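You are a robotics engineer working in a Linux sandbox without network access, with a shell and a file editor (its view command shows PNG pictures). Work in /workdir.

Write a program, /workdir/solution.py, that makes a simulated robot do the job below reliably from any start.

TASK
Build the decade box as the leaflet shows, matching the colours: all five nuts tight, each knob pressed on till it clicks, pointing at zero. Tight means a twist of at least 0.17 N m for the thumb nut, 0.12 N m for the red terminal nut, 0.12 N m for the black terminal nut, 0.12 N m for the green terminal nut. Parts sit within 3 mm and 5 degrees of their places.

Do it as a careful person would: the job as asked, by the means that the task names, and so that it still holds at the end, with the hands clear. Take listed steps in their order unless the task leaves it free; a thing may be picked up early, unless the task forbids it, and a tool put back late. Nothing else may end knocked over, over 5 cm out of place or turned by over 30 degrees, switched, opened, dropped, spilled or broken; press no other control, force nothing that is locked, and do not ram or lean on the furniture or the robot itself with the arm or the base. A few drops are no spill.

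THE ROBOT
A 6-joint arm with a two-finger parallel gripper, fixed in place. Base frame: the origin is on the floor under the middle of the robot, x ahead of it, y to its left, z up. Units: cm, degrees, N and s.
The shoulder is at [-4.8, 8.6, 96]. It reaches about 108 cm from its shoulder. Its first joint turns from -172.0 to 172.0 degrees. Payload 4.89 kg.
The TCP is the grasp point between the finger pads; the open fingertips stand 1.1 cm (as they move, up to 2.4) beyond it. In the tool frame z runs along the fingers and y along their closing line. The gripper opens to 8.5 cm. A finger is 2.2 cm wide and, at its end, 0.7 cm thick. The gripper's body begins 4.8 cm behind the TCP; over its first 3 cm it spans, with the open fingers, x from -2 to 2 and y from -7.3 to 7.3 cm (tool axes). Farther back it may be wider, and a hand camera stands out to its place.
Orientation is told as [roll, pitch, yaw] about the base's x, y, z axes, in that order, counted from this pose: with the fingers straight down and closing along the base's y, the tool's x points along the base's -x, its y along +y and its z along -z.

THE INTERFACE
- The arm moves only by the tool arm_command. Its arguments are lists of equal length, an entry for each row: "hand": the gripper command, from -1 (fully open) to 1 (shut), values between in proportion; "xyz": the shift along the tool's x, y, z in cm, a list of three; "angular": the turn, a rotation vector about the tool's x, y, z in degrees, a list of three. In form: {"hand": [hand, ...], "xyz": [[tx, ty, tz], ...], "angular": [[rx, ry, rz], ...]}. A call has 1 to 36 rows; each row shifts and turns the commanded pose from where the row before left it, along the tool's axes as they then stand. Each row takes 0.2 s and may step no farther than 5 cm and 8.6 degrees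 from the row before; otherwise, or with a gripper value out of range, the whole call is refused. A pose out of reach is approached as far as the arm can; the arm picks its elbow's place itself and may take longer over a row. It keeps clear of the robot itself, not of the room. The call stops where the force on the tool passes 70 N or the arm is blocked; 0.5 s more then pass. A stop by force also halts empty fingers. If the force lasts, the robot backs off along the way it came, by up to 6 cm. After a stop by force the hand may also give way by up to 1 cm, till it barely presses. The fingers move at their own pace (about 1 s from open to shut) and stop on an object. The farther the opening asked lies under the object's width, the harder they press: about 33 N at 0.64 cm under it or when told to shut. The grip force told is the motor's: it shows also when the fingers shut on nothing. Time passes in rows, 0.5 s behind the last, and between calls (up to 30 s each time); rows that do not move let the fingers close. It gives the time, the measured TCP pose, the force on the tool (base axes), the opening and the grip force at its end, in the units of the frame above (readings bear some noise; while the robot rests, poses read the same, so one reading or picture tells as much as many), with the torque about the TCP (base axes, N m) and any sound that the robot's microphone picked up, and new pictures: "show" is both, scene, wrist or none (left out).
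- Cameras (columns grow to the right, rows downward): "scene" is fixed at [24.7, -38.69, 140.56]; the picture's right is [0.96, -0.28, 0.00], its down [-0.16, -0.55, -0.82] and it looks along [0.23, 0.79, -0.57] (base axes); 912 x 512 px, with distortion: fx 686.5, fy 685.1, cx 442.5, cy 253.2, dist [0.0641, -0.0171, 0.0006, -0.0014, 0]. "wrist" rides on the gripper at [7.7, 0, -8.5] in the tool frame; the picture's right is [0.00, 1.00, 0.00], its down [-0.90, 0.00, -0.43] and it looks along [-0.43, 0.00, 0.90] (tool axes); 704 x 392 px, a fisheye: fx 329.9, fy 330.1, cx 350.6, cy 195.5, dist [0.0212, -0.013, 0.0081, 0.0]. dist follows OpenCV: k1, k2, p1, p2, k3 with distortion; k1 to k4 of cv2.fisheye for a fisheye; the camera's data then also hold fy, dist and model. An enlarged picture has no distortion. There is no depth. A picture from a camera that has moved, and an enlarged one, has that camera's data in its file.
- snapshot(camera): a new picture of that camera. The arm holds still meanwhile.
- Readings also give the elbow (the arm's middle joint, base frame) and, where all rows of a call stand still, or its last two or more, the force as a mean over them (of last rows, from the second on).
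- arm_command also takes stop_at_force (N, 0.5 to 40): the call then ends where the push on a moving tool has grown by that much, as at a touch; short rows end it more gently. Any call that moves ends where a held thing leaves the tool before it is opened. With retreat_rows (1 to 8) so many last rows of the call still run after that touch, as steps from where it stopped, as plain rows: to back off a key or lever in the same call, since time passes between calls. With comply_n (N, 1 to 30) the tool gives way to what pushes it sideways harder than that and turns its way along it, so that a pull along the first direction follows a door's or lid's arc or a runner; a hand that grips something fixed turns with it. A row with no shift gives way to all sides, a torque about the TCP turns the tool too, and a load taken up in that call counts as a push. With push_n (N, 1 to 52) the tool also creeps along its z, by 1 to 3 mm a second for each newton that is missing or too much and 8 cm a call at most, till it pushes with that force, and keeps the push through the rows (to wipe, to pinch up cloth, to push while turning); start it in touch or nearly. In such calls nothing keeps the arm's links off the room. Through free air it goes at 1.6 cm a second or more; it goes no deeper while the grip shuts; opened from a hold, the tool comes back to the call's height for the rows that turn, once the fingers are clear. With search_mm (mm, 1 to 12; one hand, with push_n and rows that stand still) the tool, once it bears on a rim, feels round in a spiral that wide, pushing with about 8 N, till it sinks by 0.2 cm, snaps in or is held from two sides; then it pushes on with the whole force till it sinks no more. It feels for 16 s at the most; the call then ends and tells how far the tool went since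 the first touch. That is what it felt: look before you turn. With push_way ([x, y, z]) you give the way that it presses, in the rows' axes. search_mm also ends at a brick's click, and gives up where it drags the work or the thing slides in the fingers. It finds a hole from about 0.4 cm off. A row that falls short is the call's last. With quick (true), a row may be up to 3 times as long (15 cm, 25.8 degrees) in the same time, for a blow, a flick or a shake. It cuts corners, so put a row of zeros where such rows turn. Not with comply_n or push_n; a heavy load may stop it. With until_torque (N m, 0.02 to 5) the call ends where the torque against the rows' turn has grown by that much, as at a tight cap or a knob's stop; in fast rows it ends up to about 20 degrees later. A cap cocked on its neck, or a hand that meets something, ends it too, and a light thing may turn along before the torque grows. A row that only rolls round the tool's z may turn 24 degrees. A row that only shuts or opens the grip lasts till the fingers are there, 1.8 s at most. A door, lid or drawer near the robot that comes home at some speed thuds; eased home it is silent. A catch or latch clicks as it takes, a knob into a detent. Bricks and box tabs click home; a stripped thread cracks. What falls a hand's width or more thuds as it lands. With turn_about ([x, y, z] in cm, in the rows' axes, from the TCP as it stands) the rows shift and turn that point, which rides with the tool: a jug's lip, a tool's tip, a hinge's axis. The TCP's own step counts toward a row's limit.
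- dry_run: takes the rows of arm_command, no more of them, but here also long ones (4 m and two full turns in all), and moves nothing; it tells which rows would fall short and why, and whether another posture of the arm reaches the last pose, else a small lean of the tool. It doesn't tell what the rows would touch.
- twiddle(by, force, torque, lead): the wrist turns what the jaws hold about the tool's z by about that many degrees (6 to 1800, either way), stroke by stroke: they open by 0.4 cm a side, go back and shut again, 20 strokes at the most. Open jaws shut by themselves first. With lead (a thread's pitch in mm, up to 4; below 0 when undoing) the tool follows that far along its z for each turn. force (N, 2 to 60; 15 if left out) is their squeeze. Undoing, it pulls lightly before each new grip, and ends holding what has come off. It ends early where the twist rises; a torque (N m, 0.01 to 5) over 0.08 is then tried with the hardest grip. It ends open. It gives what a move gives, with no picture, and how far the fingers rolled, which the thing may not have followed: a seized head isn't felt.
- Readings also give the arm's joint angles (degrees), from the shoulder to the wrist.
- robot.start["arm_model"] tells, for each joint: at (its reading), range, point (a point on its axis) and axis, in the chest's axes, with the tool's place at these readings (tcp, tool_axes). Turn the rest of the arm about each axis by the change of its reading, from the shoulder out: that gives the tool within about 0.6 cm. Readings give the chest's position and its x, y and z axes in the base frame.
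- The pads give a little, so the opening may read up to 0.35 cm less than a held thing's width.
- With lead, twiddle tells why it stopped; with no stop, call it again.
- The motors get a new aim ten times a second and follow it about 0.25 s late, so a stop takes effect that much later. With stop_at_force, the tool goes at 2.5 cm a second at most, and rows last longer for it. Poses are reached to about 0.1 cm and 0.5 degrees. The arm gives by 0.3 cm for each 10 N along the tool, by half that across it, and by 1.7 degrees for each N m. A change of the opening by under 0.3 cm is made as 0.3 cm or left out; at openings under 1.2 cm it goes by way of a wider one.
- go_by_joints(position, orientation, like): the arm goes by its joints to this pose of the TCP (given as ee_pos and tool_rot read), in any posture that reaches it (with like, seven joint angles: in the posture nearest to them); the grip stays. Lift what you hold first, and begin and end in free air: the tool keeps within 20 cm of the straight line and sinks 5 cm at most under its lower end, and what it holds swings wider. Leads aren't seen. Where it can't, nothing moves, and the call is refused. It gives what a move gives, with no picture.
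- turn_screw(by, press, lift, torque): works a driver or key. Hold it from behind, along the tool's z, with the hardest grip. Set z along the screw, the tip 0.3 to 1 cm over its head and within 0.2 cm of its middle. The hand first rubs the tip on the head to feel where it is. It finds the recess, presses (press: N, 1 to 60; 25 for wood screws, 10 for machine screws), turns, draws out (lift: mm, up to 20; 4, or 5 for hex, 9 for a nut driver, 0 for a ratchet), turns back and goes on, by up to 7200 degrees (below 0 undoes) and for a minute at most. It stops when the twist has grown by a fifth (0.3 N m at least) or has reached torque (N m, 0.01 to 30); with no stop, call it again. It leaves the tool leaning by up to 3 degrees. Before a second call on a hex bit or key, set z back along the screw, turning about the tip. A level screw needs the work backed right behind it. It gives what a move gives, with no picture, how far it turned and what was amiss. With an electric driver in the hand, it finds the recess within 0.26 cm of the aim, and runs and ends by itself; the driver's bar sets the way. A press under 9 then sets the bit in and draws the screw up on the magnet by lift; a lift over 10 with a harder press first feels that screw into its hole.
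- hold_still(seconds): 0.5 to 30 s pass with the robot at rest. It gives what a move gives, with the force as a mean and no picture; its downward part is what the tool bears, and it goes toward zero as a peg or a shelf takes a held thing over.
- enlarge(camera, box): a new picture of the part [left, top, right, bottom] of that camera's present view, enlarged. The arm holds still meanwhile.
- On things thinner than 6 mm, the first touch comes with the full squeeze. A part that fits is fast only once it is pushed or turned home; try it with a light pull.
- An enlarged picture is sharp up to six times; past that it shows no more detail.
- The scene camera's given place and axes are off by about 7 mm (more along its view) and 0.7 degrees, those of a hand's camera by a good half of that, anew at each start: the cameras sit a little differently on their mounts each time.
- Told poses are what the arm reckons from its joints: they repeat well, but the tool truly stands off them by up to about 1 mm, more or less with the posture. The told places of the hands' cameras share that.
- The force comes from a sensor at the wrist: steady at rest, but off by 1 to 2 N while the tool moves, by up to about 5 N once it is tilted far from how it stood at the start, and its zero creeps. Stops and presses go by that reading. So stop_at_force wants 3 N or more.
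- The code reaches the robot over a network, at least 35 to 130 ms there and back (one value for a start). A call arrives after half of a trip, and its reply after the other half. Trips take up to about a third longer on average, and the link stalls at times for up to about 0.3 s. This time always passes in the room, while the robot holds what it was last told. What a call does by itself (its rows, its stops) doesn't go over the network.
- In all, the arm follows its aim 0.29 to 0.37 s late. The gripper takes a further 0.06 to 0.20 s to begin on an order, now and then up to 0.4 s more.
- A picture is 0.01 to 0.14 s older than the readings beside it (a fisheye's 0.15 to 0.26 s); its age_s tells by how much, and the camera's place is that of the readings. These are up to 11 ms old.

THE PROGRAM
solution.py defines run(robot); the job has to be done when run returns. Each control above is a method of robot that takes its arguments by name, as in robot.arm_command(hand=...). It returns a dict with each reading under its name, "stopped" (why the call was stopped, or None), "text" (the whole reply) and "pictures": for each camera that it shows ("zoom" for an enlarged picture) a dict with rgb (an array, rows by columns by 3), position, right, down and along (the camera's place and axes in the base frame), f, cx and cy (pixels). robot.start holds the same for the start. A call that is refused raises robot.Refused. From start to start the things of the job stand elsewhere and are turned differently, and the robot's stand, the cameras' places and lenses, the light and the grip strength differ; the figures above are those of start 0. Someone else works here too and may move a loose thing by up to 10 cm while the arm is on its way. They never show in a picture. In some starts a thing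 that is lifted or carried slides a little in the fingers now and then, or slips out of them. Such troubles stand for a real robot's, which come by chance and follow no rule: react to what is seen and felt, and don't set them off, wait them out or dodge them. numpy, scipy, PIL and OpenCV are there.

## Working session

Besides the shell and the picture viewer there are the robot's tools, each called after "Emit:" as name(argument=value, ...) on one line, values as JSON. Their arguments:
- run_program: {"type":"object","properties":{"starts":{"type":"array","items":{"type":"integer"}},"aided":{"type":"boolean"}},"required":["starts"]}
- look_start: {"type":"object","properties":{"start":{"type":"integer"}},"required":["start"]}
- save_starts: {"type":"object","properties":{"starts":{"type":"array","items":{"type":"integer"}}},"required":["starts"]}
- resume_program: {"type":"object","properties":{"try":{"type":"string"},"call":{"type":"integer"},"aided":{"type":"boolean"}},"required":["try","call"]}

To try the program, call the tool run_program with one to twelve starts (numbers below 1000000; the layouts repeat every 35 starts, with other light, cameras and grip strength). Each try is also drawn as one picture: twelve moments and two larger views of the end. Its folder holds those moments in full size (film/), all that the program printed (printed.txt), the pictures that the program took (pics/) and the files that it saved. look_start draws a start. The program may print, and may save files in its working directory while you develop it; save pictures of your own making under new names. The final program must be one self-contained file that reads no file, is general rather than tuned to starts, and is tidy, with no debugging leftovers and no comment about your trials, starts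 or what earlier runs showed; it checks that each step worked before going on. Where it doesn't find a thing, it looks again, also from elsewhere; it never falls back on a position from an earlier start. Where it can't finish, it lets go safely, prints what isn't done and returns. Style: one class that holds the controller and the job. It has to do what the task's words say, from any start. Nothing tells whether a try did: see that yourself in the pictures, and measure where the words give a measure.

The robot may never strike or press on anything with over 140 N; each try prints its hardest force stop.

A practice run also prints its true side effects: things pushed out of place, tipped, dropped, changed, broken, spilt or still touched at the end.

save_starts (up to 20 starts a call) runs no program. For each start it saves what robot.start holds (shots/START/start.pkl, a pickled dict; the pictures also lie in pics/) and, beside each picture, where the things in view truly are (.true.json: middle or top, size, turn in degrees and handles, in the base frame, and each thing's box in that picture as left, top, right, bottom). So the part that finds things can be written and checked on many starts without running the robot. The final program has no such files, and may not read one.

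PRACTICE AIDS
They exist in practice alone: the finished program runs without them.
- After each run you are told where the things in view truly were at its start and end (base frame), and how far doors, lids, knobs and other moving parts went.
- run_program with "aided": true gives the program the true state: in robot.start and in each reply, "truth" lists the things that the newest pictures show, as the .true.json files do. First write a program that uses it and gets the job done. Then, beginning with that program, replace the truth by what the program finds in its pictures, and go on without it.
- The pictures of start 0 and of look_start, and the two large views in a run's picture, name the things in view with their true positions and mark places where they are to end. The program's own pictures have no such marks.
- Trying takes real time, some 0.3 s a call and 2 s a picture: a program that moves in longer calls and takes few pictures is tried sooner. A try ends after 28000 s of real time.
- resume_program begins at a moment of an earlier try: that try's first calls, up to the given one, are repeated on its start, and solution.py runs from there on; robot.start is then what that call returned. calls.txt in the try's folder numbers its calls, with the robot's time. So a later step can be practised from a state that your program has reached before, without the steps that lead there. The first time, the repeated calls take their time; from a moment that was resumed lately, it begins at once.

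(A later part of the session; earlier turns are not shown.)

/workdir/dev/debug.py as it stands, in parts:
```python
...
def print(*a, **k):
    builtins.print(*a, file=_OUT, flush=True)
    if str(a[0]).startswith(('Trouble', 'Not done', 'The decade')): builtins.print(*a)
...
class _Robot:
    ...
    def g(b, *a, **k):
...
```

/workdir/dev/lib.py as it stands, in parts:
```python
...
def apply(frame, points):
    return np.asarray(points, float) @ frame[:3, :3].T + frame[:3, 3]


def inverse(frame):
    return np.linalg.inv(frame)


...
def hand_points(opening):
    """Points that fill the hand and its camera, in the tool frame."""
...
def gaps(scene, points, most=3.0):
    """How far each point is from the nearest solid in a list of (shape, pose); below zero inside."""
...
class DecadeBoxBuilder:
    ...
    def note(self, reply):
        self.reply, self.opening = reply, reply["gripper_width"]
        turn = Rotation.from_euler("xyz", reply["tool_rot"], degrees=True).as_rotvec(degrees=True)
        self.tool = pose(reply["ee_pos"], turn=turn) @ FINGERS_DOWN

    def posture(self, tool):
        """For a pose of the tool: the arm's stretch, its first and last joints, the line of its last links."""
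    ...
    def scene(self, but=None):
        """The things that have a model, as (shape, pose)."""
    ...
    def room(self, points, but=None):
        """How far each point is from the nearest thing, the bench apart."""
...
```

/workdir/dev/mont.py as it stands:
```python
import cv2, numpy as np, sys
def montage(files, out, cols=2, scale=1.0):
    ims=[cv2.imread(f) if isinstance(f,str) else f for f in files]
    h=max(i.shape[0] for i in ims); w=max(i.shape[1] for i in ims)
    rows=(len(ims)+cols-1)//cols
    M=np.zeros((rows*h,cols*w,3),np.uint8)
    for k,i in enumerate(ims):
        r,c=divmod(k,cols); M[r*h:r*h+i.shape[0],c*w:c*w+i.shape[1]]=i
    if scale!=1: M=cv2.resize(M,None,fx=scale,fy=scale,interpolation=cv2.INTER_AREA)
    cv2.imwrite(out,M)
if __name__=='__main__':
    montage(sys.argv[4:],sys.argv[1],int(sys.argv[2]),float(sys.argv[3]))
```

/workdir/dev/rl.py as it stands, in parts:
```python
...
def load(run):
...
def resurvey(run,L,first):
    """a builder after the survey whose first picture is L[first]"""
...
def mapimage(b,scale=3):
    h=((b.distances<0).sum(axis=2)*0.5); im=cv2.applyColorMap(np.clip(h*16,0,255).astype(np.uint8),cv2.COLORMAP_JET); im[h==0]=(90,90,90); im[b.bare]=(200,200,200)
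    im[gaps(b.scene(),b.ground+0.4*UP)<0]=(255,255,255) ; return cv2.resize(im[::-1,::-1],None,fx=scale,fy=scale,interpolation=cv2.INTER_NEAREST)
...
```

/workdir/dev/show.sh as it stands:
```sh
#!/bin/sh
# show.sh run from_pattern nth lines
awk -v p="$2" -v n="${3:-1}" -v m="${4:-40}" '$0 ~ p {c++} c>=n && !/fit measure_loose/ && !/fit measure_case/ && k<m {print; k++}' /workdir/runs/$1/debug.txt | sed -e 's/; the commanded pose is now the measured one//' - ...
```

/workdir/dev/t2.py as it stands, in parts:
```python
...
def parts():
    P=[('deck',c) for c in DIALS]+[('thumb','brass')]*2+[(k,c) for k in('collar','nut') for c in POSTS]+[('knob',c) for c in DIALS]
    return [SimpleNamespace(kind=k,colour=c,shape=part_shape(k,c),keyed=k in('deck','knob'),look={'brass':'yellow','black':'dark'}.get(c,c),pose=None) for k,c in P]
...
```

```bash
cd /workdir; dev/show.sh 025_start10 "install yellow knob" 1 70 230
```

```text
install yellow knob t 1178.7 #487
  pick yellow knob t 1178.7 #487
    grasp [91.147 61.5   76.906] yaw -120 lean 50 crowd 1.97 stretch 80.8 roll 153 0.1s
      TRUE yellow pointer knob [91.6, 62.4, 74.9] -151.0 0 [74.0, 75.7]
    grasp [91.051 61.583 76.906] yaw -126 lean 50 crowd 1.31 stretch 80.2 roll 160 0.1s
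      TRUE yellow pointer knob [91.6, 62.4, 74.9] -151.0 0 [74.0, 75.7]
    #492 t 1189.1 [90.11, 60.45, 79.41] [-0.1, 49.7, -126.3] F [0.0, 1.1, 2.5] Tz -0.04 w 3.48 g 0.1   stopped in row 14: touch
Trouble: the hand met something on its way to the yellow knob.
  take_stock yellow knob t 1190.2 #493
  survey  t 1193.1 #495
   case [79.36  41.256 74.023] -90.98157295394739 [('yellow knob', [91.2, 62.2]), ('green knob', [68.4, 64.7]), ('blue knob', [75.3, 61.6])]
install yellow knob t 1211.4 #501
  pick yellow knob t 1211.4 #501
  inspect yellow knob t 1211.4 #501
      think [91.634 62.41  74.918] tilt 0 heading 0
      TRUE yellow pointer knob [91.6, 62.4, 74.9] -151.0 0 [74.0, 75.7]
    grasp [91.109 61.517 76.906] yaw -120 lean 50 crowd 1.96 stretch 80.7 roll 154 0.1s
    #509 t 1247.2 [90.28, 60.19, 79.48] [0.3, 49.7, -120.4] F [1.4, 2.3, 1.3] Tz 0.03 w 3.36 g 0.1   stopped in row 14: touch
Trouble: the hand met something on its way to the yellow knob.
  take_stock yellow knob t 1248.7 #510
  survey  t 1251.8 #512
   case [79.397 41.242 74.023] -91.05530976698851 [('yellow knob', [91.4, 62.2]), ('green knob', [68.4, 64.7]), ('blue knob', [75.3, 61.6])]
  make_room yellow knob t 1269.7 #518
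  inspect yellow knob t 1269.7 #518
      think [91.64  62.405 74.918] tilt 0 heading 0
      TRUE yellow pointer knob [91.6, 62.4, 74.9] -151.0 0 [74.0, 75.7]
  drag yellow knob t 1290.2 #524
    #527 t 1306.6 [90.79, 61.98, 81.49] [0.4, -51.4, 14.4] F [-0.3, 3.5, 1.3] Tz -0.37 w 0.0 g 23.8   stopped in row 8: the arm was blocked (forearm on something outside)
Trouble: the arm stopped stopped in row 8: the arm was blocked (forearm on something outside).
  take_stock yellow knob t 1306.6 #527
  survey  t 1309.5 #529
   case [79.393 41.242 74.023] -90.95421240689322 [('yellow knob', [91.4, 62.3]), ('green knob', [68.4, 64.7]), ('blue knob', [75.2, 61.6])]
install yellow knob t 1332.6 #537
  pick yellow knob t 1332.6 #537
  inspect yellow knob t 1332.6 #537
      think [91.608 62.396 74.918] tilt 0 heading 0
      TRUE yellow pointer knob [91.6, 62.4, 74.9] -151.0 0 [74.0, 75.7]
    grasp [91.104 61.49  76.906] yaw -119 lean 50 crowd 1.15 stretch 80.9 roll 153 0.1s
    #545 t 1369.6 [90.35, 60.15, 79.5] [0.0, 49.7, -119.1] F [0.0, 1.2, 2.2] Tz -0.04 w 3.44 g 0.1   stopped in row 14: touch
Trouble: the hand met something on its way to the yellow knob.
  take_stock yellow knob t 1371.0 #546
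  survey  t 1374.0 #548
   case [79.375 41.213 74.023] -91.00177317198111 [('yellow knob', [91.3, 62.2]), ('green knob', [68.4, 64.7]), ('blue knob', [75.2, 61.6])]
install yellow knob t 1392.3 #554
  pick yellow knob t 1392.3 #554
  inspect yellow knob t 1392.3 #554
      think [91.596 62.361 74.918] tilt 0 heading 0
      TRUE yellow pointer knob [91.6, 62.4, 74.9] -151.0 0 [74.0, 75.7]
    grasp [91.077 61.464 76.906] yaw -120 lean 50 crowd 1.87 stretch 80.7 roll 154 0.0s
    #562 t 1427.1 [90.27, 60.12, 79.49] [0.0, 49.5, -120.3] F [0.4, 0.6, 1.5] Tz 0.04 w 3.4 g 0.1   stopped in row 14: touch
Trouble: the hand met something on its way to the yellow knob.
  take_stock yellow knob t 1428.5 #563
  survey  t 1431.3 #565
   case [79.381 41.244 74.023] -91.0476603056588 [('yellow knob', [91.3, 62.2]), ('green knob', [68.4, 64.7]), ('blue knob', [75.2, 61.6])]
  make_room yellow knob t 1449.2 #571
  inspect yellow knob t 1449.2 #571
      think [91.604 62.386 74.918] tilt 0 heading 0
      TRUE yellow pointer knob [91.6, 62.4, 74.9] -151.0 0 [74.0, 75.7]
  drag yellow knob t 1468.8 #577
    #580 t 1485.1 [90.74, 61.97, 81.62] [0.8, -51.4, 14.3] F [-0.4, 3.1, 0.7] Tz -0.32 w 0.0 g 24.6   stopped in row 9: the arm was blocked (forearm on something outside)
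Trouble: the arm stopped stopped in row 9: the arm was blocked (forearm on something outside).
  take_stock yellow knob t 1485.1 #580
  survey  t 1487.8 #582
   case [79.4   41.237 74.023] -90.96989331691107 [('yellow knob', [91.4, 62.3]), ('green knob', [68.4, 64.7]), ('blue knob', [75.2, 61.6])]
install yellow knob t 1510.9 #590
  pick yellow knob t 1510.9 #590
  inspect yellow knob t 1510.9 #590
      think [91.622 62.401 74.918] tilt 0 heading 0
      TRUE yellow pointer knob [91.6, 62.4, 74.9] -151.0 0 [74.0, 75.7]
    grasp [91.072 61.523 76.906] yaw -122 lean 50 crowd 1.52 stretch 80.6 roll 155 0.1s
```

View /workdir/runs/025_start10/film.png

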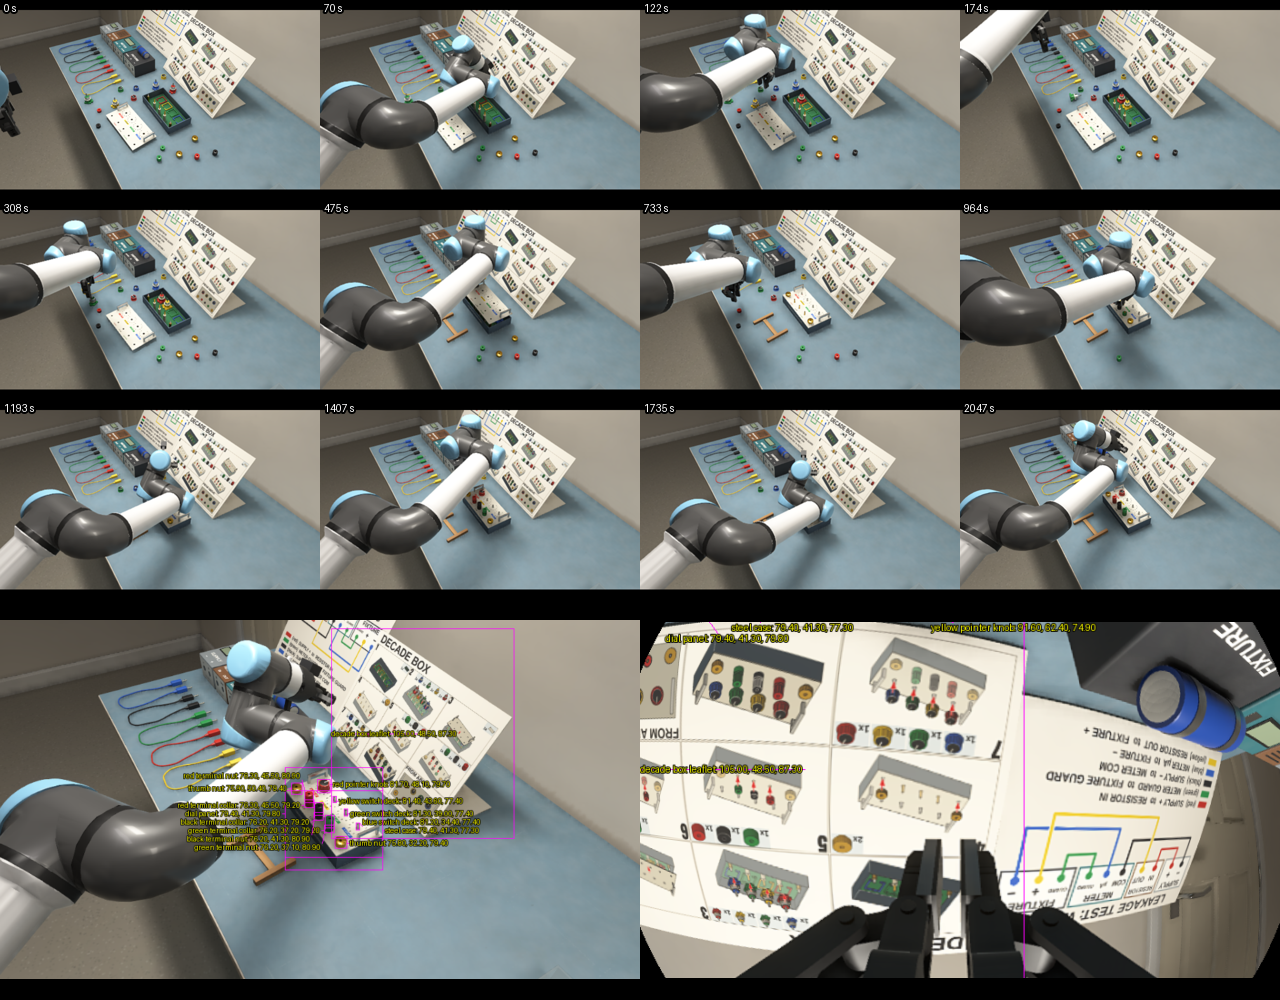

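```bash
cd /workdir; grep -n "^   case" runs/025_start10/debug.txt | head -4 | cut -c1-700; python3 - <<'P'
import json,glob,pickle
import numpy as np
for k in (10,45,80,115):
    s=pickle.load(open(f'shots/{k}/start.pkl','rb'))
    sh=np.add(s['chest position'],s['arm_model']['point'][0])
    t=json.load(open(glob.glob(f'shots/{k}/pics/*scene*.true.json')[0]))
    T=t if isinstance(t,list) else t['things']
    print(k,sh,[(x['name'],x['centre'],round(float(np.hypot(*(np.array(x['centre'][:2])-sh[:2]))),1)) for x in T if 'knob' in x['name'] or 'case' in x['name']])
print(s['arm_model'])
P
```

```text
3:   case [79.462 41.211 74.023] -89.9980660829205 [('red deck', [90.0, 51.5]), ('yellow deck', [62.1, 56.3]), ('green deck', [52.4, 65.2]), ('blue deck', [84.1, 57.8]), ('white panel', [62.2, 41.5]), ('brass thumb nut', [72.1, 20.0]), ('brass thumb nut', [81.5, 22.8]), ('red collar', [54.5, 56.8]), ('black collar', [51.0, 48.8]), ('green collar', [68.3, 25.7]), ('red terminal nut', [77.1, 15.7]), ('black terminal nut', [84.1, 13.7]), ('green terminal nut', [64.6, 22.2]), ('red knob', [71.2, 56.1]), ('yellow knob', [91.7, 62.4]), ('green knob', [68.4, 64.7]), ('blue knob', [75.2, 61.6])]
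171:   case [79.48  41.205 74.023] -90.04859600314488 [('green deck', [61.6, 61.2]), ('blue deck', [84.2, 57.8]), ('white panel', [62.3, 41.5]), ('brass thumb nut', [72.0, 20.0]), ('brass thumb nut', [81.5, 22.8]), ('red collar', [54.5, 56.8]), ('black collar', [51.0, 48.8]), ('green collar', [68.3, 25.7]), ('red terminal nut', [77.1, 15.7]), ('black terminal nut', [84.1, 13.6]), ('green terminal nut', [64.6, 22.3]), ('red knob', [71.2, 56.1]), ('yellow knob', [91.7, 62.4]), ('green knob', [68.4, 64.7]), ('blue knob', [75.3, 61.6])]
745:   case [79.36  41.256 74.023] -90.98157295394739 [('yellow knob', [91.2, 62.2]), ('green knob', [68.4, 64.7]), ('blue knob', [75.3, 61.6])]
756:   case [79.397 41.242 74.023] -91.05530976698851 [('yellow knob', [91.4, 62.2]), ('green knob', [68.4, 64.7]), ('blue knob', [75.3, 61.6])]
10 [5.99e+00 1.00e-02 9.60e+01] [('steel case', [79.5, 41.2, 77.3], 84.3), ('red pointer knob', [71.2, 56.2, 74.9], 86.1), ('yellow pointer knob', [91.6, 62.4, 74.9], 105.9)]
45 [ 6.    0.   95.99] [('steel case', [79.5, 41.2, 77.3], 84.3), ('red pointer knob', [71.2, 56.2, 74.9], 86.1), ('yellow pointer knob', [91.6, 62.4, 74.9], 105.9)]
80 [ 6.0e+00 -2.0e-02  9.6e+01] [('steel case', [79.5, 41.2, 77.3], 84.3), ('red pointer knob', [71.2, 56.1, 74.9], 86.0), ('yellow pointer knob', [91.6, 62.4, 74.9], 105.9)]
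115 [6.01e+00 2.00e-02 9.60e+01] [('steel case', [79.5, 41.2, 77.3], 84.2), ('red pointer knob', [71.2, 56.2, 74.9], 86.1), ('yellow pointer knob', [91.6, 62.4, 74.9], 105.9)]
{'at': [-18.57, 9.59, 0.0, 91.03, 100.65, 89.98, -18.58], 'range': [[-170.0, 170.0], [-95.0, 112.0], [0.0, 0.0], [2.0, 164.0], [-66.0, 273.0], [-170.0, 170.0], [-175.0, 175.0]], 'point': [[6.0, 0.0, 0.0], [10.39, 13.08, 0.0], [10.39, 13.08, 0.0], [12.93, -1.59, 41.91], [49.46, -13.86, 34.68], [53.5, -1.82, 34.68], [62.99, -5.0, 24.69]], 'axis': [[0.0, 0.0, 1.0], [0.3184, 0.9479, 0.0], [0.0, 0.0, 0.0], [0.3184, 0.9479, 0.0], [-0.3184, -0.9479, 0.0], [-0.9479, 0.3184, -0.0007], [0.0007, 0.0001, -1.0]], 'slides': [False, False, False, False, False, False, False], 'tcp': [63.0, -5.0, 10.49], 'tool_axes': [[-1.0, -0.0001, -0.0007], [-0.0001, 1.0, 0.0001], [0.0007, 0.0001, -1.0]]}
```

```bash
cd /workdir; ls runs/025_start10/film; python3 - <<'P'
import pickle
C=pickle.load(open('runs/025_start10/calls.pkl','rb'))
for n,name,tag,k,r in C:
    if n in (492,509,527,580): print(n,tag,k,r['text'][:1200]); print()
P
```

```text
00_0s.png
01_70s.png
02_122s.png
03_174s.png
04_308s.png
05_475s.png
06_733s.png
07_964s.png
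08_1193s.png
09_1407s.png
10_1735s.png
11_2047s.png
492 pick {'stop_at_force': 6} time: 1189.1
ee_pos: [90.11, 60.45, 79.41]
tool_rot: [-0.1, 49.7, -126.3]
ft_force: [0.0, 1.1, 2.5]
torque: [-0.33, 0.13, -0.04]
gripper_width: 3.48
grip_force: 0.1
joint angles: [22.9, 80.6, 0.0, 31.9, 157.8, 66.9, 158.9]
elbow: [44.29, 16.98, 102.91]
joints allow a turn about the tool's z of: [10.0, -330.0]
chest position: [-0.01, 0.01, 96.0]
chest axes: [[1.0, 0.0, 0.0], [0.0, 1.0, 0.0], [0.0, 0.0, 1.0]]
stopped in row 14: the force on the tool changed by as much as was asked; the commanded pose now lies on the row's line, as far along as the tool got

509 pick {'stop_at_force': 6} time: 1247.2
ee_pos: [90.28, 60.19, 79.48]
tool_rot: [0.3, 49.7, -120.4]
ft_force: [1.4, 2.3, 1.3]
torque: [-0.27, 0.09, 0.03]
gripper_width: 3.36
grip_force: 0.1
joint angles: [21.8, 81.5, 0.0, 29.5, 154.1, 62.4, 153.4]
elbow: [44.79, 16.31, 102.3]
joints allow a turn about the tool's z of: [20.0, -320.0]
chest position: [-0.01, 0.01, 96.0]
chest axes: [[1.0, 0.0, 0.0], [0.0, 1.0, 0.0], [0.0, 0.0, 1.0]]
stopped in row 14: the force on the tool changed by as much as was asked; the commanded pose now lies on the row's line, as far along as the tool got

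527 drag {'stop_at_force': 4} time: 1306.6
ee_pos: [90.79, 61.98, 81.49]
tool_rot: [0.4, -51.4, 14.4]
ft_force: [-0.3, 3.5, 1.3]
torque: [-0.4, 0.08, -0.37]
gripper_width: 0.0
grip_force: 23.8
joint angles: [31.9, 85.8, 0.0, 19.3, 155.3, 103.2, 11.1]
elbow: [41.61, 23.01, 99.12]
joints allow a turn about the tool's z of: [160.0, -180.0]
the forearm leant on something, up to 79 N
chest position: [-0.01, -0.01, 96.0]
chest axes: [[1.0, 0.0, 0.0], [0.0, 1.0, 0.0], [0.0, 0.0, 1.0]]
hardest press of base, trunk or arm so far: 78 N
stops so far: 1
stopped in row 8: the arm was blocked (forearm on something outside); the commanded pose is now the measured one

580 drag {'stop_at_force': 4} time: 1485.1
ee_pos: [90.74, 61.97, 81.62]
tool_rot: [0.8, -51.4, 14.3]
ft_force: [-0.4, 3.1, 0.7]
torque: [-0.34, 0.03, -0.32]
gripper_width: 0.0
grip_force: 24.6
joint angles: [31.8, 85.4, 0.0, 20.1, 155.6, 102.8, 11.1]
elbow: [41.59, 22.91, 99.39]
joints allow a turn about the tool's z of: [160.0, -180.0]
the forearm leant on something, up to 80 N
chest position: [-0.0, 0.01, 96.01]
chest axes: [[1.0, 0.0, 0.0], [0.0, 1.0, 0.0], [0.0, 0.0, 1.0]]
hardest press of base, trunk or arm so far: 80 N
stops so far: 2
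stopped in row 9: the arm was blocked (forearm on something outside); the commanded pose is now the measured one
```

```bash
cd /workdir/dev; cat > _a.py <<'P'
from rl import *
run='025_start10'; L=load(run)
idx=[i for i,e in enumerate(L) if e.tag=='survey' and L[i-1].tag!='survey']; print(idx)
b=resurvey(run,L,idx[2]); part=b.parts[14]
C=pickle.load(open(f'/workdir/runs/{run}/calls.pkl','rb'))
im=mapimage(b,4)
def px(p):
    c=apply(inverse(b.site),p)[...,:2]/0.5+(np.array(b.bare.shape)-1)/2
    return np.stack([(b.bare.shape[1]-1-c[...,1])*4+2,(b.bare.shape[0]-1-c[...,0])*4+2],-1).astype(int)
for n,name,tag,k,r in C:
    if n in (492,509,527):
        b.note(r); po=b.posture(b.tool); print(n,po.links-[0,0,b.bench])
        H=apply(b.tool,hand_points(b.opening)); g=b.room(H,part); i=g.argsort()[:3]; print(' hand',g[i],hand_points(b.opening)[i],H[i], H[:,2].min())
        line=np.linspace(po.links[:-1],po.links[1:],30).reshape(-1,3); g=gaps(b.scene(part),line,8); i=g.argmin(); print(' links',g[i],line[i])
        if n!=509:
            for p in px(H): cv2.circle(im,tuple(map(int,p)),1,(255,0,255) if n==492 else (0,0,0),-1)
            for p in px(line): cv2.circle(im,tuple(map(int,p)),2,(255,0,255) if n==492 else (0,0,0),-1)
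cv2.imwrite('/workdir/view/m.png',im)
P
python3 _a.py
```

```text
[7, 29, 126, 135, 144, 155, 164, 173, 184, 193, 202, 213, 222, 231, 242, 251]
492 [[79.218 45.55  21.04 ]
 [71.773 42.4   12.86 ]
 [77.967 30.47  13.927]
 [56.374 21.332 16.342]]
 hand [0.38  0.872 0.879] [[ -5.3     0.84   -9.25 ]
 [ -5.3     0.84  -10.375]
 [ -5.3    -0.84  -10.375]] [[84.595 51.496 81.35 ]
 [84.088 50.803 82.077]
 [82.733 51.796 82.079]] 77.07058964465752
 links 5 [72.2   41.577 86.956]
509 [[80.831 44.335 21.11 ]
 [73.036 41.221 13.249]
 [79.023 29.184 14.275]
 [57.113 20.432 16.585]]
 hand [0.197 0.869 0.879] [[-5.3   -0.84  -9.25 ]
 [-5.3   -0.84  -8.125]
 [-5.3   -2.52  -9.25 ]] [[84.211 51.601 81.418]
 [84.65  52.338 80.69 ]
 [82.765 52.457 81.412]] 77.1256369394457
 links 5 [73.036 41.221 87.272]
527 [[72.514 57.113 22.565]
 [66.255 53.225 13.735]
 [74.143 42.35  14.887]
 [53.697 29.648 17.014]]
 hand [1.941 2.216 2.265] [[-0.667  6.5   -3.6  ]
 [-2.     6.5   -3.6  ]
 [ 0.667  6.5   -3.6  ]] [[86.823 67.646 84.285]
 [87.629 67.853 85.327]
 [86.018 67.439 83.243]] 79.12978633725601
 links 7 [74.143 42.35  88.91 ]
```

View /workdir/view/m.png

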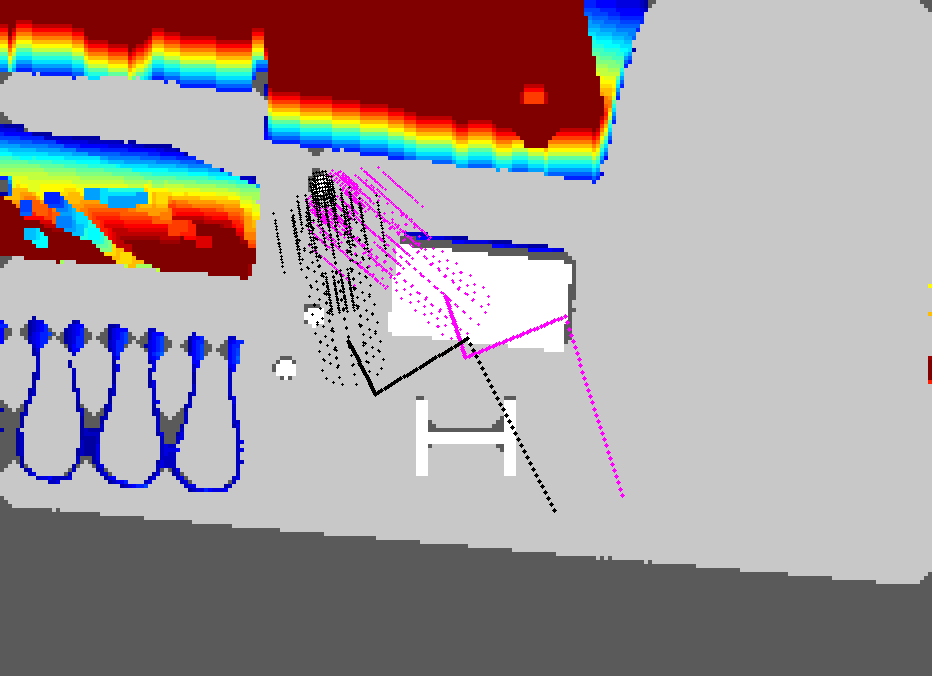

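```bash
cd /workdir; for k in 8 121 17 77; do echo "== $k"; dev/show.sh 025_start$k "INJECTED blocked" 1 26 200; done
```

```text
== 8
Trouble INJECTED blocked brass thumb nut
  make_room brass thumb nut t 409.8 #170
  inspect brass thumb nut t 409.8 #170
      think [50.709 22.796 74.887] tilt 0 heading -0
      TRUE thumb nut [50.7, 22.8, 74.8] 80.0 0 [74.0, 75.6]
      TRUE thumb nut [68.4, 18.1, 74.8] -141.0 0 [74.0, 75.6]
  drag brass thumb nut t 437.4 #176
  survey  t 452.8 #180
   case [56.469 42.586 74.072] -88.83294300036614 [('brass thumb nut', [53.6, 17.3]), ('brass thumb nut', [68.4, 17.9]), ('red collar', [64.1, 26.5]), ('black collar', [57.6, 25.0]), ('green collar', 
install brass thumb nut t 471.4 #186
  pick brass thumb nut t 471.4 #186
    grasp [53.61  17.295 77.127] yaw -35 lean 0 crowd 0.00 stretch 39.2 roll 40 0.1s
      TRUE thumb nut [53.6, 17.4, 74.8] 78.0 0 [74.0, 75.6]
      TRUE thumb nut [68.4, 18.1, 74.8] -141.0 0 [74.0, 75.6]
    held [-0.033 -0.     3.008] w 2.4 g 35.4
  lower_onto brass thumb nut t 493.1 #191
      fit measure_load 76 [-0.091  0.036  0.   ] [ 0. -0.  0.] share 0.78 117
      fit measure_load 76 [-0.014 -0.036 -0.112] [-1.04 -0.32  0.  ] share 0.89 122
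      TRUE thumb nut [54.7, 51.5, 82.9] 109.0 0 [82.1, 83.7]
      TRUE thumb nut [68.4, 18.1, 74.8] -141.0 0 [74.0, 75.6]
      think [54.558 51.491 82.957] yaw 31.1 tilt 0.0
    settled [ 0.004 -0.005 -0.03 ] [-0.   -0.    0.07] t 503.2
    #199 t 505.4 [52.55, 51.78, 82.24] [0.0, -0.1, -3.8] F [-2.4, 2.5, -0.4] Tz 0.01 w 2.4 g 36.1   stopped in row 8: touch
    foot [-0.06  -0.078  5.16 ]
  run_down brass thumb nut t 505.4 #199
    #200 t 506.4 [52.67, 51.7, 82.39] [0.0, -0.1, -3.8] F [-1.0, 0.8, 0.5] Tz -0.01 w 3.07 g 0.1   
== 121
Trouble INJECTED blocked yellow knob
  make_room yellow knob t 1185.0 #474
  inspect yellow knob t 1185.0 #474
      think [82.753 63.297 74.943] tilt 0 heading 0
      TRUE yellow pointer knob [82.7, 63.4, 74.9] -94.0 0 [74.0, 75.7]
  drag yellow knob t 1203.5 #480
    #483 t 1218.4 [82.65, 63.15, 78.36] [0.0, -30.0, 45.0] F [0.1, 0.9, -2.2] Tz 0.0 w 0.0 g 25.4   stopped in row 11: touch
  survey  t 1224.7 #486
   case [78.903 42.418 74.048] -91.18685211008774 [('yellow knob', [82.9, 63.2]), ('green knob', [60.7, 60.4]), ('blue knob', [80.7, 58.3])]
install yellow knob t 1242.1 #492
  pick yellow knob t 1242.1 #492
    grasp [82.301 62.908 77.173] yaw 29 lean 30 crowd 0.00 stretch 77.4 roll 2 0.2s
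      TRUE yellow pointer knob [82.7, 63.4, 74.9] -92.0 0 [74.0, 75.7]
    grasp [82.258 63.005 77.173] yaw 28 lean 30 crowd 0.00 stretch 77.4 roll 4 0.1s
      TRUE yellow pointer knob [82.7, 63.4, 74.9] -92.0 0 [74.0, 75.7]
    held [ 0.933 -0.     3.065] w 2.5 g 36.2
  put_down  t 1261.5 #499
    place [69.775 57.546 74.048] tilt 0 lean 30 0.2s
    #502 t 1271.7 [69.07, 57.34, 77.19] [0.3, -29.9, 24.0] F [-0.3, 0.3, -2.1] Tz -0.01 w 2.5 g 35.5   stopped in row 13: touch
  pick yellow knob t 1275.1 #504
    grasp [69.775 57.546 76.944] yaw -45 lean 0 crowd 0.00 stretch 75.0 roll 78 0.4s
      TRUE yellow pointer knob [69.7, 57.7, 74.9] -96.0 0 [74.0, 75.7]
    grasp [69.78  57.641 76.944] yaw -56 lean 0 crowd 0.00 stretch 75.1 roll 89 0.3s
      TRUE yellow pointer knob [69.7, 57.7, 74.9] -96.0 0 [74.0, 75.7]
    held [-0.015 -0.     2.942] w 2.5 g 35.8
  lower_onto yellow knob t 1288.6 #511
== 17
Trouble INJECTED blocked blue deck
  make_room blue deck t 225.7 #103
  inspect blue deck t 225.7 #103
      think [47.204 31.399 75.483] tilt 92 heading -107
      TRUE blue switch deck [47.2, 31.3, 75.4] -107.0 92 [73.9, 77.0]
  drag blue deck t 257.6 #109
    #112 t 274.4 [47.17, 32.6, 79.34] [0.0, -0.1, 0.0] F [-0.5, 0.0, 1.0] Tz -0.01 w 0.0 g 25.9   stopped in row 10: touch
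  survey  t 280.8 #115
   case [68.834 40.687 74.052] -91.2589458545427 [('blue deck', [46.0, 33.7]), ('white panel', [54.3, 45.9]), ('brass thumb nut', [79.1, 17.2]), ('brass thumb nut', [68.5, 23.3]), ('red collar', [68.0
      TRUE blue switch deck [46.0, 31.1, 75.5] -166.0 112 [72.3, 78.7]
install blue deck t 298.9 #121
  pick blue deck t 298.9 #121
  inspect blue deck t 298.9 #121
      think [45.755 31.127 75.663] tilt 111 heading -97
      TRUE blue switch deck [46.0, 31.1, 75.5] -166.0 112 [72.3, 78.7]
Trouble: the blue deck is out of reach.
  take_stock blue deck t 325.9 #127
  survey  t 335.5 #129
   case [68.826 40.707 74.052] -91.23874955824476 [('blue deck', [46.0, 33.6]), ('white panel', [54.3, 45.9]), ('brass thumb nut', [79.1, 17.2]), ('brass thumb nut', [68.5, 23.3]), ('red collar', [68.
      TRUE blue switch deck [46.0, 31.1, 75.5] -166.0 112 [72.3, 78.7]
install blue deck t 353.2 #135
  pick blue deck t 353.2 #135
  inspect blue deck t 353.2 #135
      think [45.355 31.181 75.371] tilt 107 heading -96
      TRUE blue switch deck [46.0, 31.1, 75.5] -166.0 112 [72.3, 78.7]
    grasp [45.544 29.798 76.899] yaw 84 lean 17 crowd 0.00 stretch 32.9 roll -70 0.2s
== 77
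```

```bash
cd /workdir; grep -v "^Trouble INJ" runs/025_start17/printed.txt | cut -c1-100 | uniq -c; dev/show.sh 025_start17 "INJECTED drop of yellow knob" 1 60 170 | grep -v "^   case"
```

```text
      1 Trouble: the blue deck slipped out of the fingers.
      1 Trouble: the blue deck is out of reach.
      1 Trouble: the brass thumb nut slipped out of the fingers.
      1 Trouble: the red terminal nut slipped out of the fingers.
      1 Trouble: the yellow knob slipped out of the fingers.
      3 Trouble: the arm stopped stopped in row 14: the arm was blocked (forearm on something outside); the 
      1 Trouble: the arm stopped stopped in row 8: the arm was blocked (forearm on something outside); the c
      1 Trouble: the arm stopped stopped in row 4: the arm was blocked (forearm on something outside); the c
      1 Trouble: the arm stopped stopped in row 8: the arm was blocked (forearm on something outside); the c
      3 Trouble: the arm stopped stopped in row 14: the arm was blocked (forearm on something outside); the 
      1 The decade box is built.
Trouble INJECTED drop of yellow knob row 5 of 16 [79.371 65.212 85.352]
Trouble: the yellow knob slipped out of the fingers.
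  take_stock yellow knob t 1478.9 #550
  survey  t 1481.6 #552
install yellow knob t 1499.8 #558
  pick yellow knob t 1499.8 #558
  inspect yellow knob t 1499.8 #558
      think [80.363 65.623 74.947] tilt 0 heading 0
      TRUE yellow pointer knob [80.5, 65.5, 74.9] 137.0 0 [74.0, 75.7]
    grasp [79.728 64.804 76.935] yaw -128 lean 50 crowd 0.86 stretch 73.0 roll 165 0.3s
    #566 t 1534.1 [79.26, 63.68, 80.32] [1.2, 51.4, -126.9] F [2.6, -1.0, -0.5] Tz 0.34 w 3.45 g 0.0   stopped in row 14: the arm was blocked (forearm on something outsid
Trouble: the arm stopped stopped in row 14: the arm was blocked (forearm on something outside).
  take_stock yellow knob t 1534.1 #566
  survey  t 1537.0 #568
install yellow knob t 1555.3 #574
  pick yellow knob t 1555.3 #574
  inspect yellow knob t 1555.3 #574
      think [80.378 65.62  74.947] tilt 0 heading 0
      TRUE yellow pointer knob [80.5, 65.5, 74.9] 137.0 0 [74.0, 75.7]
    grasp [79.738 64.805 76.935] yaw -128 lean 50 crowd 0.90 stretch 73.0 roll 165 0.3s
    #582 t 1592.2 [79.7, 63.48, 81.38] [0.7, 51.3, -127.6] F [2.8, -1.4, -0.6] Tz 0.39 w 3.35 g 0.0   stopped in row 14: the arm was blocked (forearm on something outside
Trouble: the arm stopped stopped in row 14: the arm was blocked (forearm on something outside).
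  take_stock yellow knob t 1592.2 #582
  survey  t 1595.1 #584
install yellow knob t 1619.5 #592
  pick yellow knob t 1619.5 #592
  inspect yellow knob t 1619.5 #592
      think [80.366 65.578 74.947] tilt 0 heading 0
      TRUE yellow pointer knob [80.5, 65.5, 74.9] 137.0 0 [74.0, 75.7]
    grasp [79.723 64.766 76.935] yaw -128 lean 50 crowd 0.88 stretch 72.9 roll 165 0.3s
    #600 t 1662.3 [79.69, 63.45, 81.41] [0.8, 51.0, -127.9] F [1.7, -1.4, -0.7] Tz 0.3 w 3.41 g 0.1   stopped in row 14: the arm was blocked (forearm on something outside
Trouble: the arm stopped stopped in row 14: the arm was blocked (forearm on something outside).
  take_stock yellow knob t 1662.3 #600
  survey  t 1665.4 #602
install yellow knob t 1684.0 #608
  pick yellow knob t 1684.0 #608
  inspect yellow knob t 1684.0 #608
      think [80.396 65.592 74.947] tilt 0 heading 0
      TRUE yellow pointer knob [80.5, 65.5, 74.9] 137.0 0 [74.0, 75.7]
    grasp [79.82  64.73  76.935] yaw -124 lean 50 crowd 0.78 stretch 73.2 roll 161 0.3s
    #617 t 1722.9 [81.24, 63.43, 79.44] [0.5, 50.9, -124.2] F [2.3, -1.3, -0.7] Tz 0.34 w 3.45 g 0.1   stopped in row 8: the arm was blocked (forearm on something outside
Trouble: the arm stopped stopped in row 8: the arm was blocked (forearm on something outside).
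  take_stock yellow knob t 1722.9 #617
  survey  t 1726.0 #619
install yellow knob t 1744.5 #625
  pick yellow knob t 1744.5 #625
  inspect yellow knob t 1744.5 #625
      think [80.369 65.603 74.947] tilt 0 heading 0
      TRUE yellow pointer knob [80.5, 65.5, 74.9] 137.0 0 [74.0, 75.7]
    grasp [79.763 64.763 76.935] yaw -126 lean 50 crowd 0.83 stretch 73.1 roll 163 0.3s
    #634 t 1782.5 [79.75, 63.52, 79.61] [0.9, 51.2, -125.4] F [2.1, -1.1, -0.7] Tz 0.33 w 3.45 g 0.0   stopped in row 4: the arm was blocked (forearm on something outside
Trouble: the arm stopped stopped in row 4: the arm was blocked (forearm on something outside).
  take_stock yellow knob t 1782.5 #634
  survey  t 1785.7 #636
```

```bash
cd /workdir; cat runs/025_start39/printed.txt; dev/show.sh 025_start39 "install blue knob" 1 90 170 | grep -v "^   case"
```

```text
Trouble: the green deck slipped out of the fingers.
Trouble: the hand met something on its way to the green deck.
Trouble: the brass thumb nut slipped out of the fingers.
Trouble: the hand met something on its way to the blue knob.
Trouble: the hand met something on its way to the blue knob.
Trouble: the blue knob isn't where it was.
Trouble: the blue knob is out of reach.
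Trouble: the blue knob is out of reach.
The decade box is built.
install blue knob t 1364.5 #556
  pick blue knob t 1364.5 #556
    grasp [66.443 82.005 76.943] yaw -167 lean 50 crowd 5.40 stretch 80.8 roll -152 0.2s
    grasp [66.501 82.052 76.943] yaw -167 lean 50 crowd 5.51 stretch 81.0 roll -152 0.2s
    #562 t 1379.1 [66.13, 82.05, 77.27] [-0.1, 49.8, -167.4] F [-1.6, -1.9, -3.2] Tz 0.17 w 3.48 g 0.3   stopped in row 7: touch
Trouble: the hand met something on its way to the blue knob.
  take_stock blue knob t 1381.1 #564
  survey  t 1384.3 #566
install blue knob t 1402.5 #572
  pick blue knob t 1402.5 #572
  inspect blue knob t 1402.5 #572
      think [67.458 82.304 74.955] tilt 0 heading 0
    grasp [66.668 82.038 77.103] yaw 19 lean 40 crowd 6.89 stretch 80.8 roll 26 0.2s
    #581 t 1436.2 [66.11, 81.89, 77.76] [-0.1, -40.2, 18.9] F [-2.8, -1.8, -3.6] Tz 0.11 w 3.43 g 0.0   stopped in row 7: touch
Trouble: the hand met something on its way to the blue knob.
  take_stock blue knob t 1438.5 #583
  survey  t 1441.7 #585
  make_room blue knob t 1458.7 #591
  inspect blue knob t 1458.7 #591
      think [67.446 82.298 74.955] tilt 0 heading 0
  drag blue knob t 1471.4 #597
    #600 t 1490.1 [66.72, 81.45, 78.08] [-0.1, -50.4, 45.0] F [-1.1, -0.9, 0.3] Tz 0.04 w 0.0 g 21.3   stopped in row 13: touch
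  survey  t 1496.4 #603
install blue knob t 1514.2 #609
  pick blue knob t 1514.2 #609
    grasp [65.002 82.573 77.185] yaw 29 lean 30 crowd 0.02 stretch 80.9 roll 17 0.2s
Trouble: the blue knob isn't where it was.
  take_stock blue knob t 1521.7 #611
  survey  t 1526.1 #613
install blue knob t 1548.7 #621
  pick blue knob t 1548.7 #621
  inspect blue knob t 1548.7 #621
      think [65.481 82.806 75.458] tilt 89 heading 166
Trouble: the blue knob is out of reach.
  take_stock blue knob t 1563.8 #627
  survey  t 1570.4 #629
install blue knob t 1587.2 #635
  pick blue knob t 1587.2 #635
  inspect blue knob t 1587.2 #635
      think [65.483 82.788 75.445] tilt 90 heading 166
Trouble: the blue knob is out of reach.
  take_stock blue knob t 1601.4 #641
  survey  t 1607.8 #643
  make_room blue knob t 1624.6 #649
  inspect blue knob t 1624.6 #649
      think [65.494 82.802 75.455] tilt 89 heading 166
  drag blue knob t 1638.3 #655
    #658 t 1653.3 [64.89, 82.64, 78.94] [0.0, -39.9, 15.0] F [-0.7, -1.6, -1.3] Tz 0.13 w 0.0 g 25.1   stopped in row 14: touch
  survey  t 1659.7 #661
install blue knob t 1676.9 #667
  pick blue knob t 1676.9 #667
  inspect blue knob t 1676.9 #667
      think [65.145 81.279 75.472] tilt 88 heading 173
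    grasp [63.442 81.186 77.17 ] yaw 172 lean 39 crowd 0.22 stretch 80.5 roll -122 0.2s
    held [ 0.922 -0.     2.984] w 2.48 g 31.0
  put_down  t 1706.3 #677
    place [56.754 69.22  74.304] tilt 11 lean 39 0.4s
    #680 t 1718.0 [56.12, 68.3, 77.29] [0.3, -39.2, 55.2] F [-0.5, -0.6, 2.0] Tz 0.05 w 2.48 g 31.5   stopped in row 14: touch
  pick blue knob t 1721.2 #682
  inspect blue knob t 1721.2 #682
      think [56.777 69.315 74.955] tilt 0 heading 0
    grasp [56.777 69.315 76.956] yaw 9 lean 0 crowd 0.00 stretch 75.0 roll 36 0.5s
    held [ 0.042 -0.     2.9  ] w 2.48 g 30.7
  lower_onto blue knob t 1748.5 #692
      fit measure_load 228 [ 0.068 -0.017  0.   ] [ 0.   -0.    2.59] share 0.89 170
      fit measure_load 228 [ 0.04  -0.033 -0.042] [-0.07  0.01  2.85] share 0.89 171
      fit measure_load 228 [0.001 0.    0.   ] [0.   0.   0.07] share 0.89 117
      fit measure_load 228 [ 0.001 -0.    -0.   ] [  0.    -0.   -14.74] share 0.89 118
      fit measure_load 228 [ 0.001 -0.001  0.   ] [-0.    0.   -2.69] share 0.78 117
      fit measure_load 228 [ 0.001  0.002 -0.   ] [ 0.   0.  -6.7] share 0.81 113
      fit measure_load 228 [ 0.001  0.    -0.   ] [  0.    -0.   -13.17] share 0.82 112
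      fit measure_load 228 [ 0.001  0.    -0.   ] [-0.   0.  -6.8] share 0.80 111
      fit measure_load 228 [ 0.    -0.001 -0.   ] [ 0.   -0.    0.25] share 0.78 120
      fit measure_load 228 [-0. -0. -0.] [-0.    0.    6.27] share 0.77 121
      fit measure_load 228 [-0.    -0.001 -0.   ] [0.   0.   5.59] share 0.80 120
      fit measure_load 228 [-0.001 -0.001 -0.   ] [-0.   -0.   -8.89] share 0.79 121
      fit measure_load 228 [-0.001  0.     0.   ] [ 0.   -0.   10.82] share 0.81 110
      fit measure_load 228 [-0.002  0.001  0.   ] [-0.    0.    5.66] share 0.84 109
      fit measure_load 228 [-0.     0.001  0.   ] [-0.   0.  -5.7] share 0.83 110
      fit measure_load 228 [-0.001  0.002  0.   ] [-0.    0.   -4.06] share 0.78 113
      fit measure_load 228 [-0.002 -0.001 -0.   ] [0.   0.   4.85] share 0.79 114
      fit measure_load 228 [ 0.     0.003 -0.   ] [-0.  -0.  -1.7] share 0.80 113
      fit measure_load 228 [-0.001  0.001  0.   ] [-0.    0.    3.88] share 0.79 118
```

```bash
cd /workdir/dev; cat > _a.py <<'P'
from rl import *
ims=[]
for run,t,pi,ns in (('025_start17',1481,14,(566,617)),('025_start39',1384,16,(562,581))):
    L=load(run)
    idx=[i for i,e in enumerate(L) if e.tag=='survey' and L[i-1].tag!='survey' and e.st.time>t]
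    b=resurvey(run,L,idx[0]); part=b.parts[pi]
    C=pickle.load(open(f'/workdir/runs/{run}/calls.pkl','rb'))
    im=mapimage(b,4)
    def px(p):
        c=apply(inverse(b.site),p)[...,:2]/0.5+(np.array(b.bare.shape)-1)/2
        return np.stack([(b.bare.shape[1]-1-c[...,1])*4+2,(b.bare.shape[0]-1-c[...,0])*4+2],-1).astype(int)
    for n,name,tag,k,r in C:
        if n in ns:
            b.note(r); po=b.posture(b.tool); print(n,po.links-[0,0,b.bench])
            H=apply(b.tool,hand_points(b.opening)); g=b.room(H,part); i=g.argsort()[:3]; print(' hand',g[i],hand_points(b.opening)[i],H[i], H[:,2].min())
            line=np.linspace(po.links[:-1],po.links[1:],30).reshape(-1,3); g=gaps(b.scene(part),line,8); i=g.argmin(); print(' links',g[i],line[i])
            for p in px(H): cv2.circle(im,tuple(map(int,p)),1,(255,0,255) if n==ns[0] else (0,0,0),-1)
            for p in px(line): cv2.circle(im,tuple(map(int,p)),2,(255,0,255) if n==ns[0] else (0,0,0),-1)
    ims.append(im[:520,:700]); 
    ims.append(cv2.resize(L[idx[0]+1].pic['rgb'][...,::-1],(934,520))[:,117:817])
cv2.imwrite('/workdir/view/m.png',np.vstack([np.hstack(ims[:2]),np.hstack(ims[2:])]))
P
python3 _a.py
```

```text
566 [[67.502 48.863 21.362]
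 [60.892 45.254 12.671]
 [68.177 33.964 13.805]
 [49.524 23.778 16.251]]
 hand [2.183 2.262 2.317] [[ 1.1    2.475  2.319]
 [ 0.367  2.475  2.319]
 [-1.1    2.475  2.319]] [[82.753 64.131 79.765]
 [82.479 63.765 79.192]
 [81.929 63.033 78.046]] 77.9813868245226
 links 5 [61.395 44.475 86.801]
617 [[70.51  48.016 20.65 ]
 [63.571 44.472 12.191]
 [70.573 33.001 13.294]
 [51.201 23.104 15.893]]
 hand [0.13  0.266 0.309] [[-1.1    2.475  2.319]
 [ 0.     3.075  1.619]
 [ 0.367  2.475  2.319]] [[83.916 62.928 77.137]
 [84.489 62.716 78.436]
 [84.436 63.693 78.276]] 77.1101004620162
 links 4 [63.571 44.472 86.243]
562 [[48.101 77.977 18.83 ]
 [42.958 71.169 11.119]
 [54.32  63.98  12.125]
 [39.824 44.792 15.07 ]]
 hand [-0.377 -0.193  0.272] [[1.1   2.49  2.316]
 [1.1   2.115 2.316]
 [1.1   1.74  2.316]] [[69.094 80.165 76.613]
 [69.012 80.531 76.613]
 [68.93  80.897 76.614]] 74.93243946998722
 links 8 [48.101 77.977 92.89 ]
581 [[51.318 76.87  22.184]
 [45.413 69.621 15.49 ]
 [56.572 62.103 16.363]
 [41.401 43.478 18.036]]
 hand [-0.409 -0.023  0.335] [[-1.1   -2.465  2.322]
 [-1.1   -2.09   2.322]
 [-0.367 -2.465  2.322]] [[69.12  80.311 76.7  ]
 [68.999 80.666 76.699]
 [68.59  80.129 76.227]] 75.27341385049965
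 links 8 [51.318 76.87  96.244]
```

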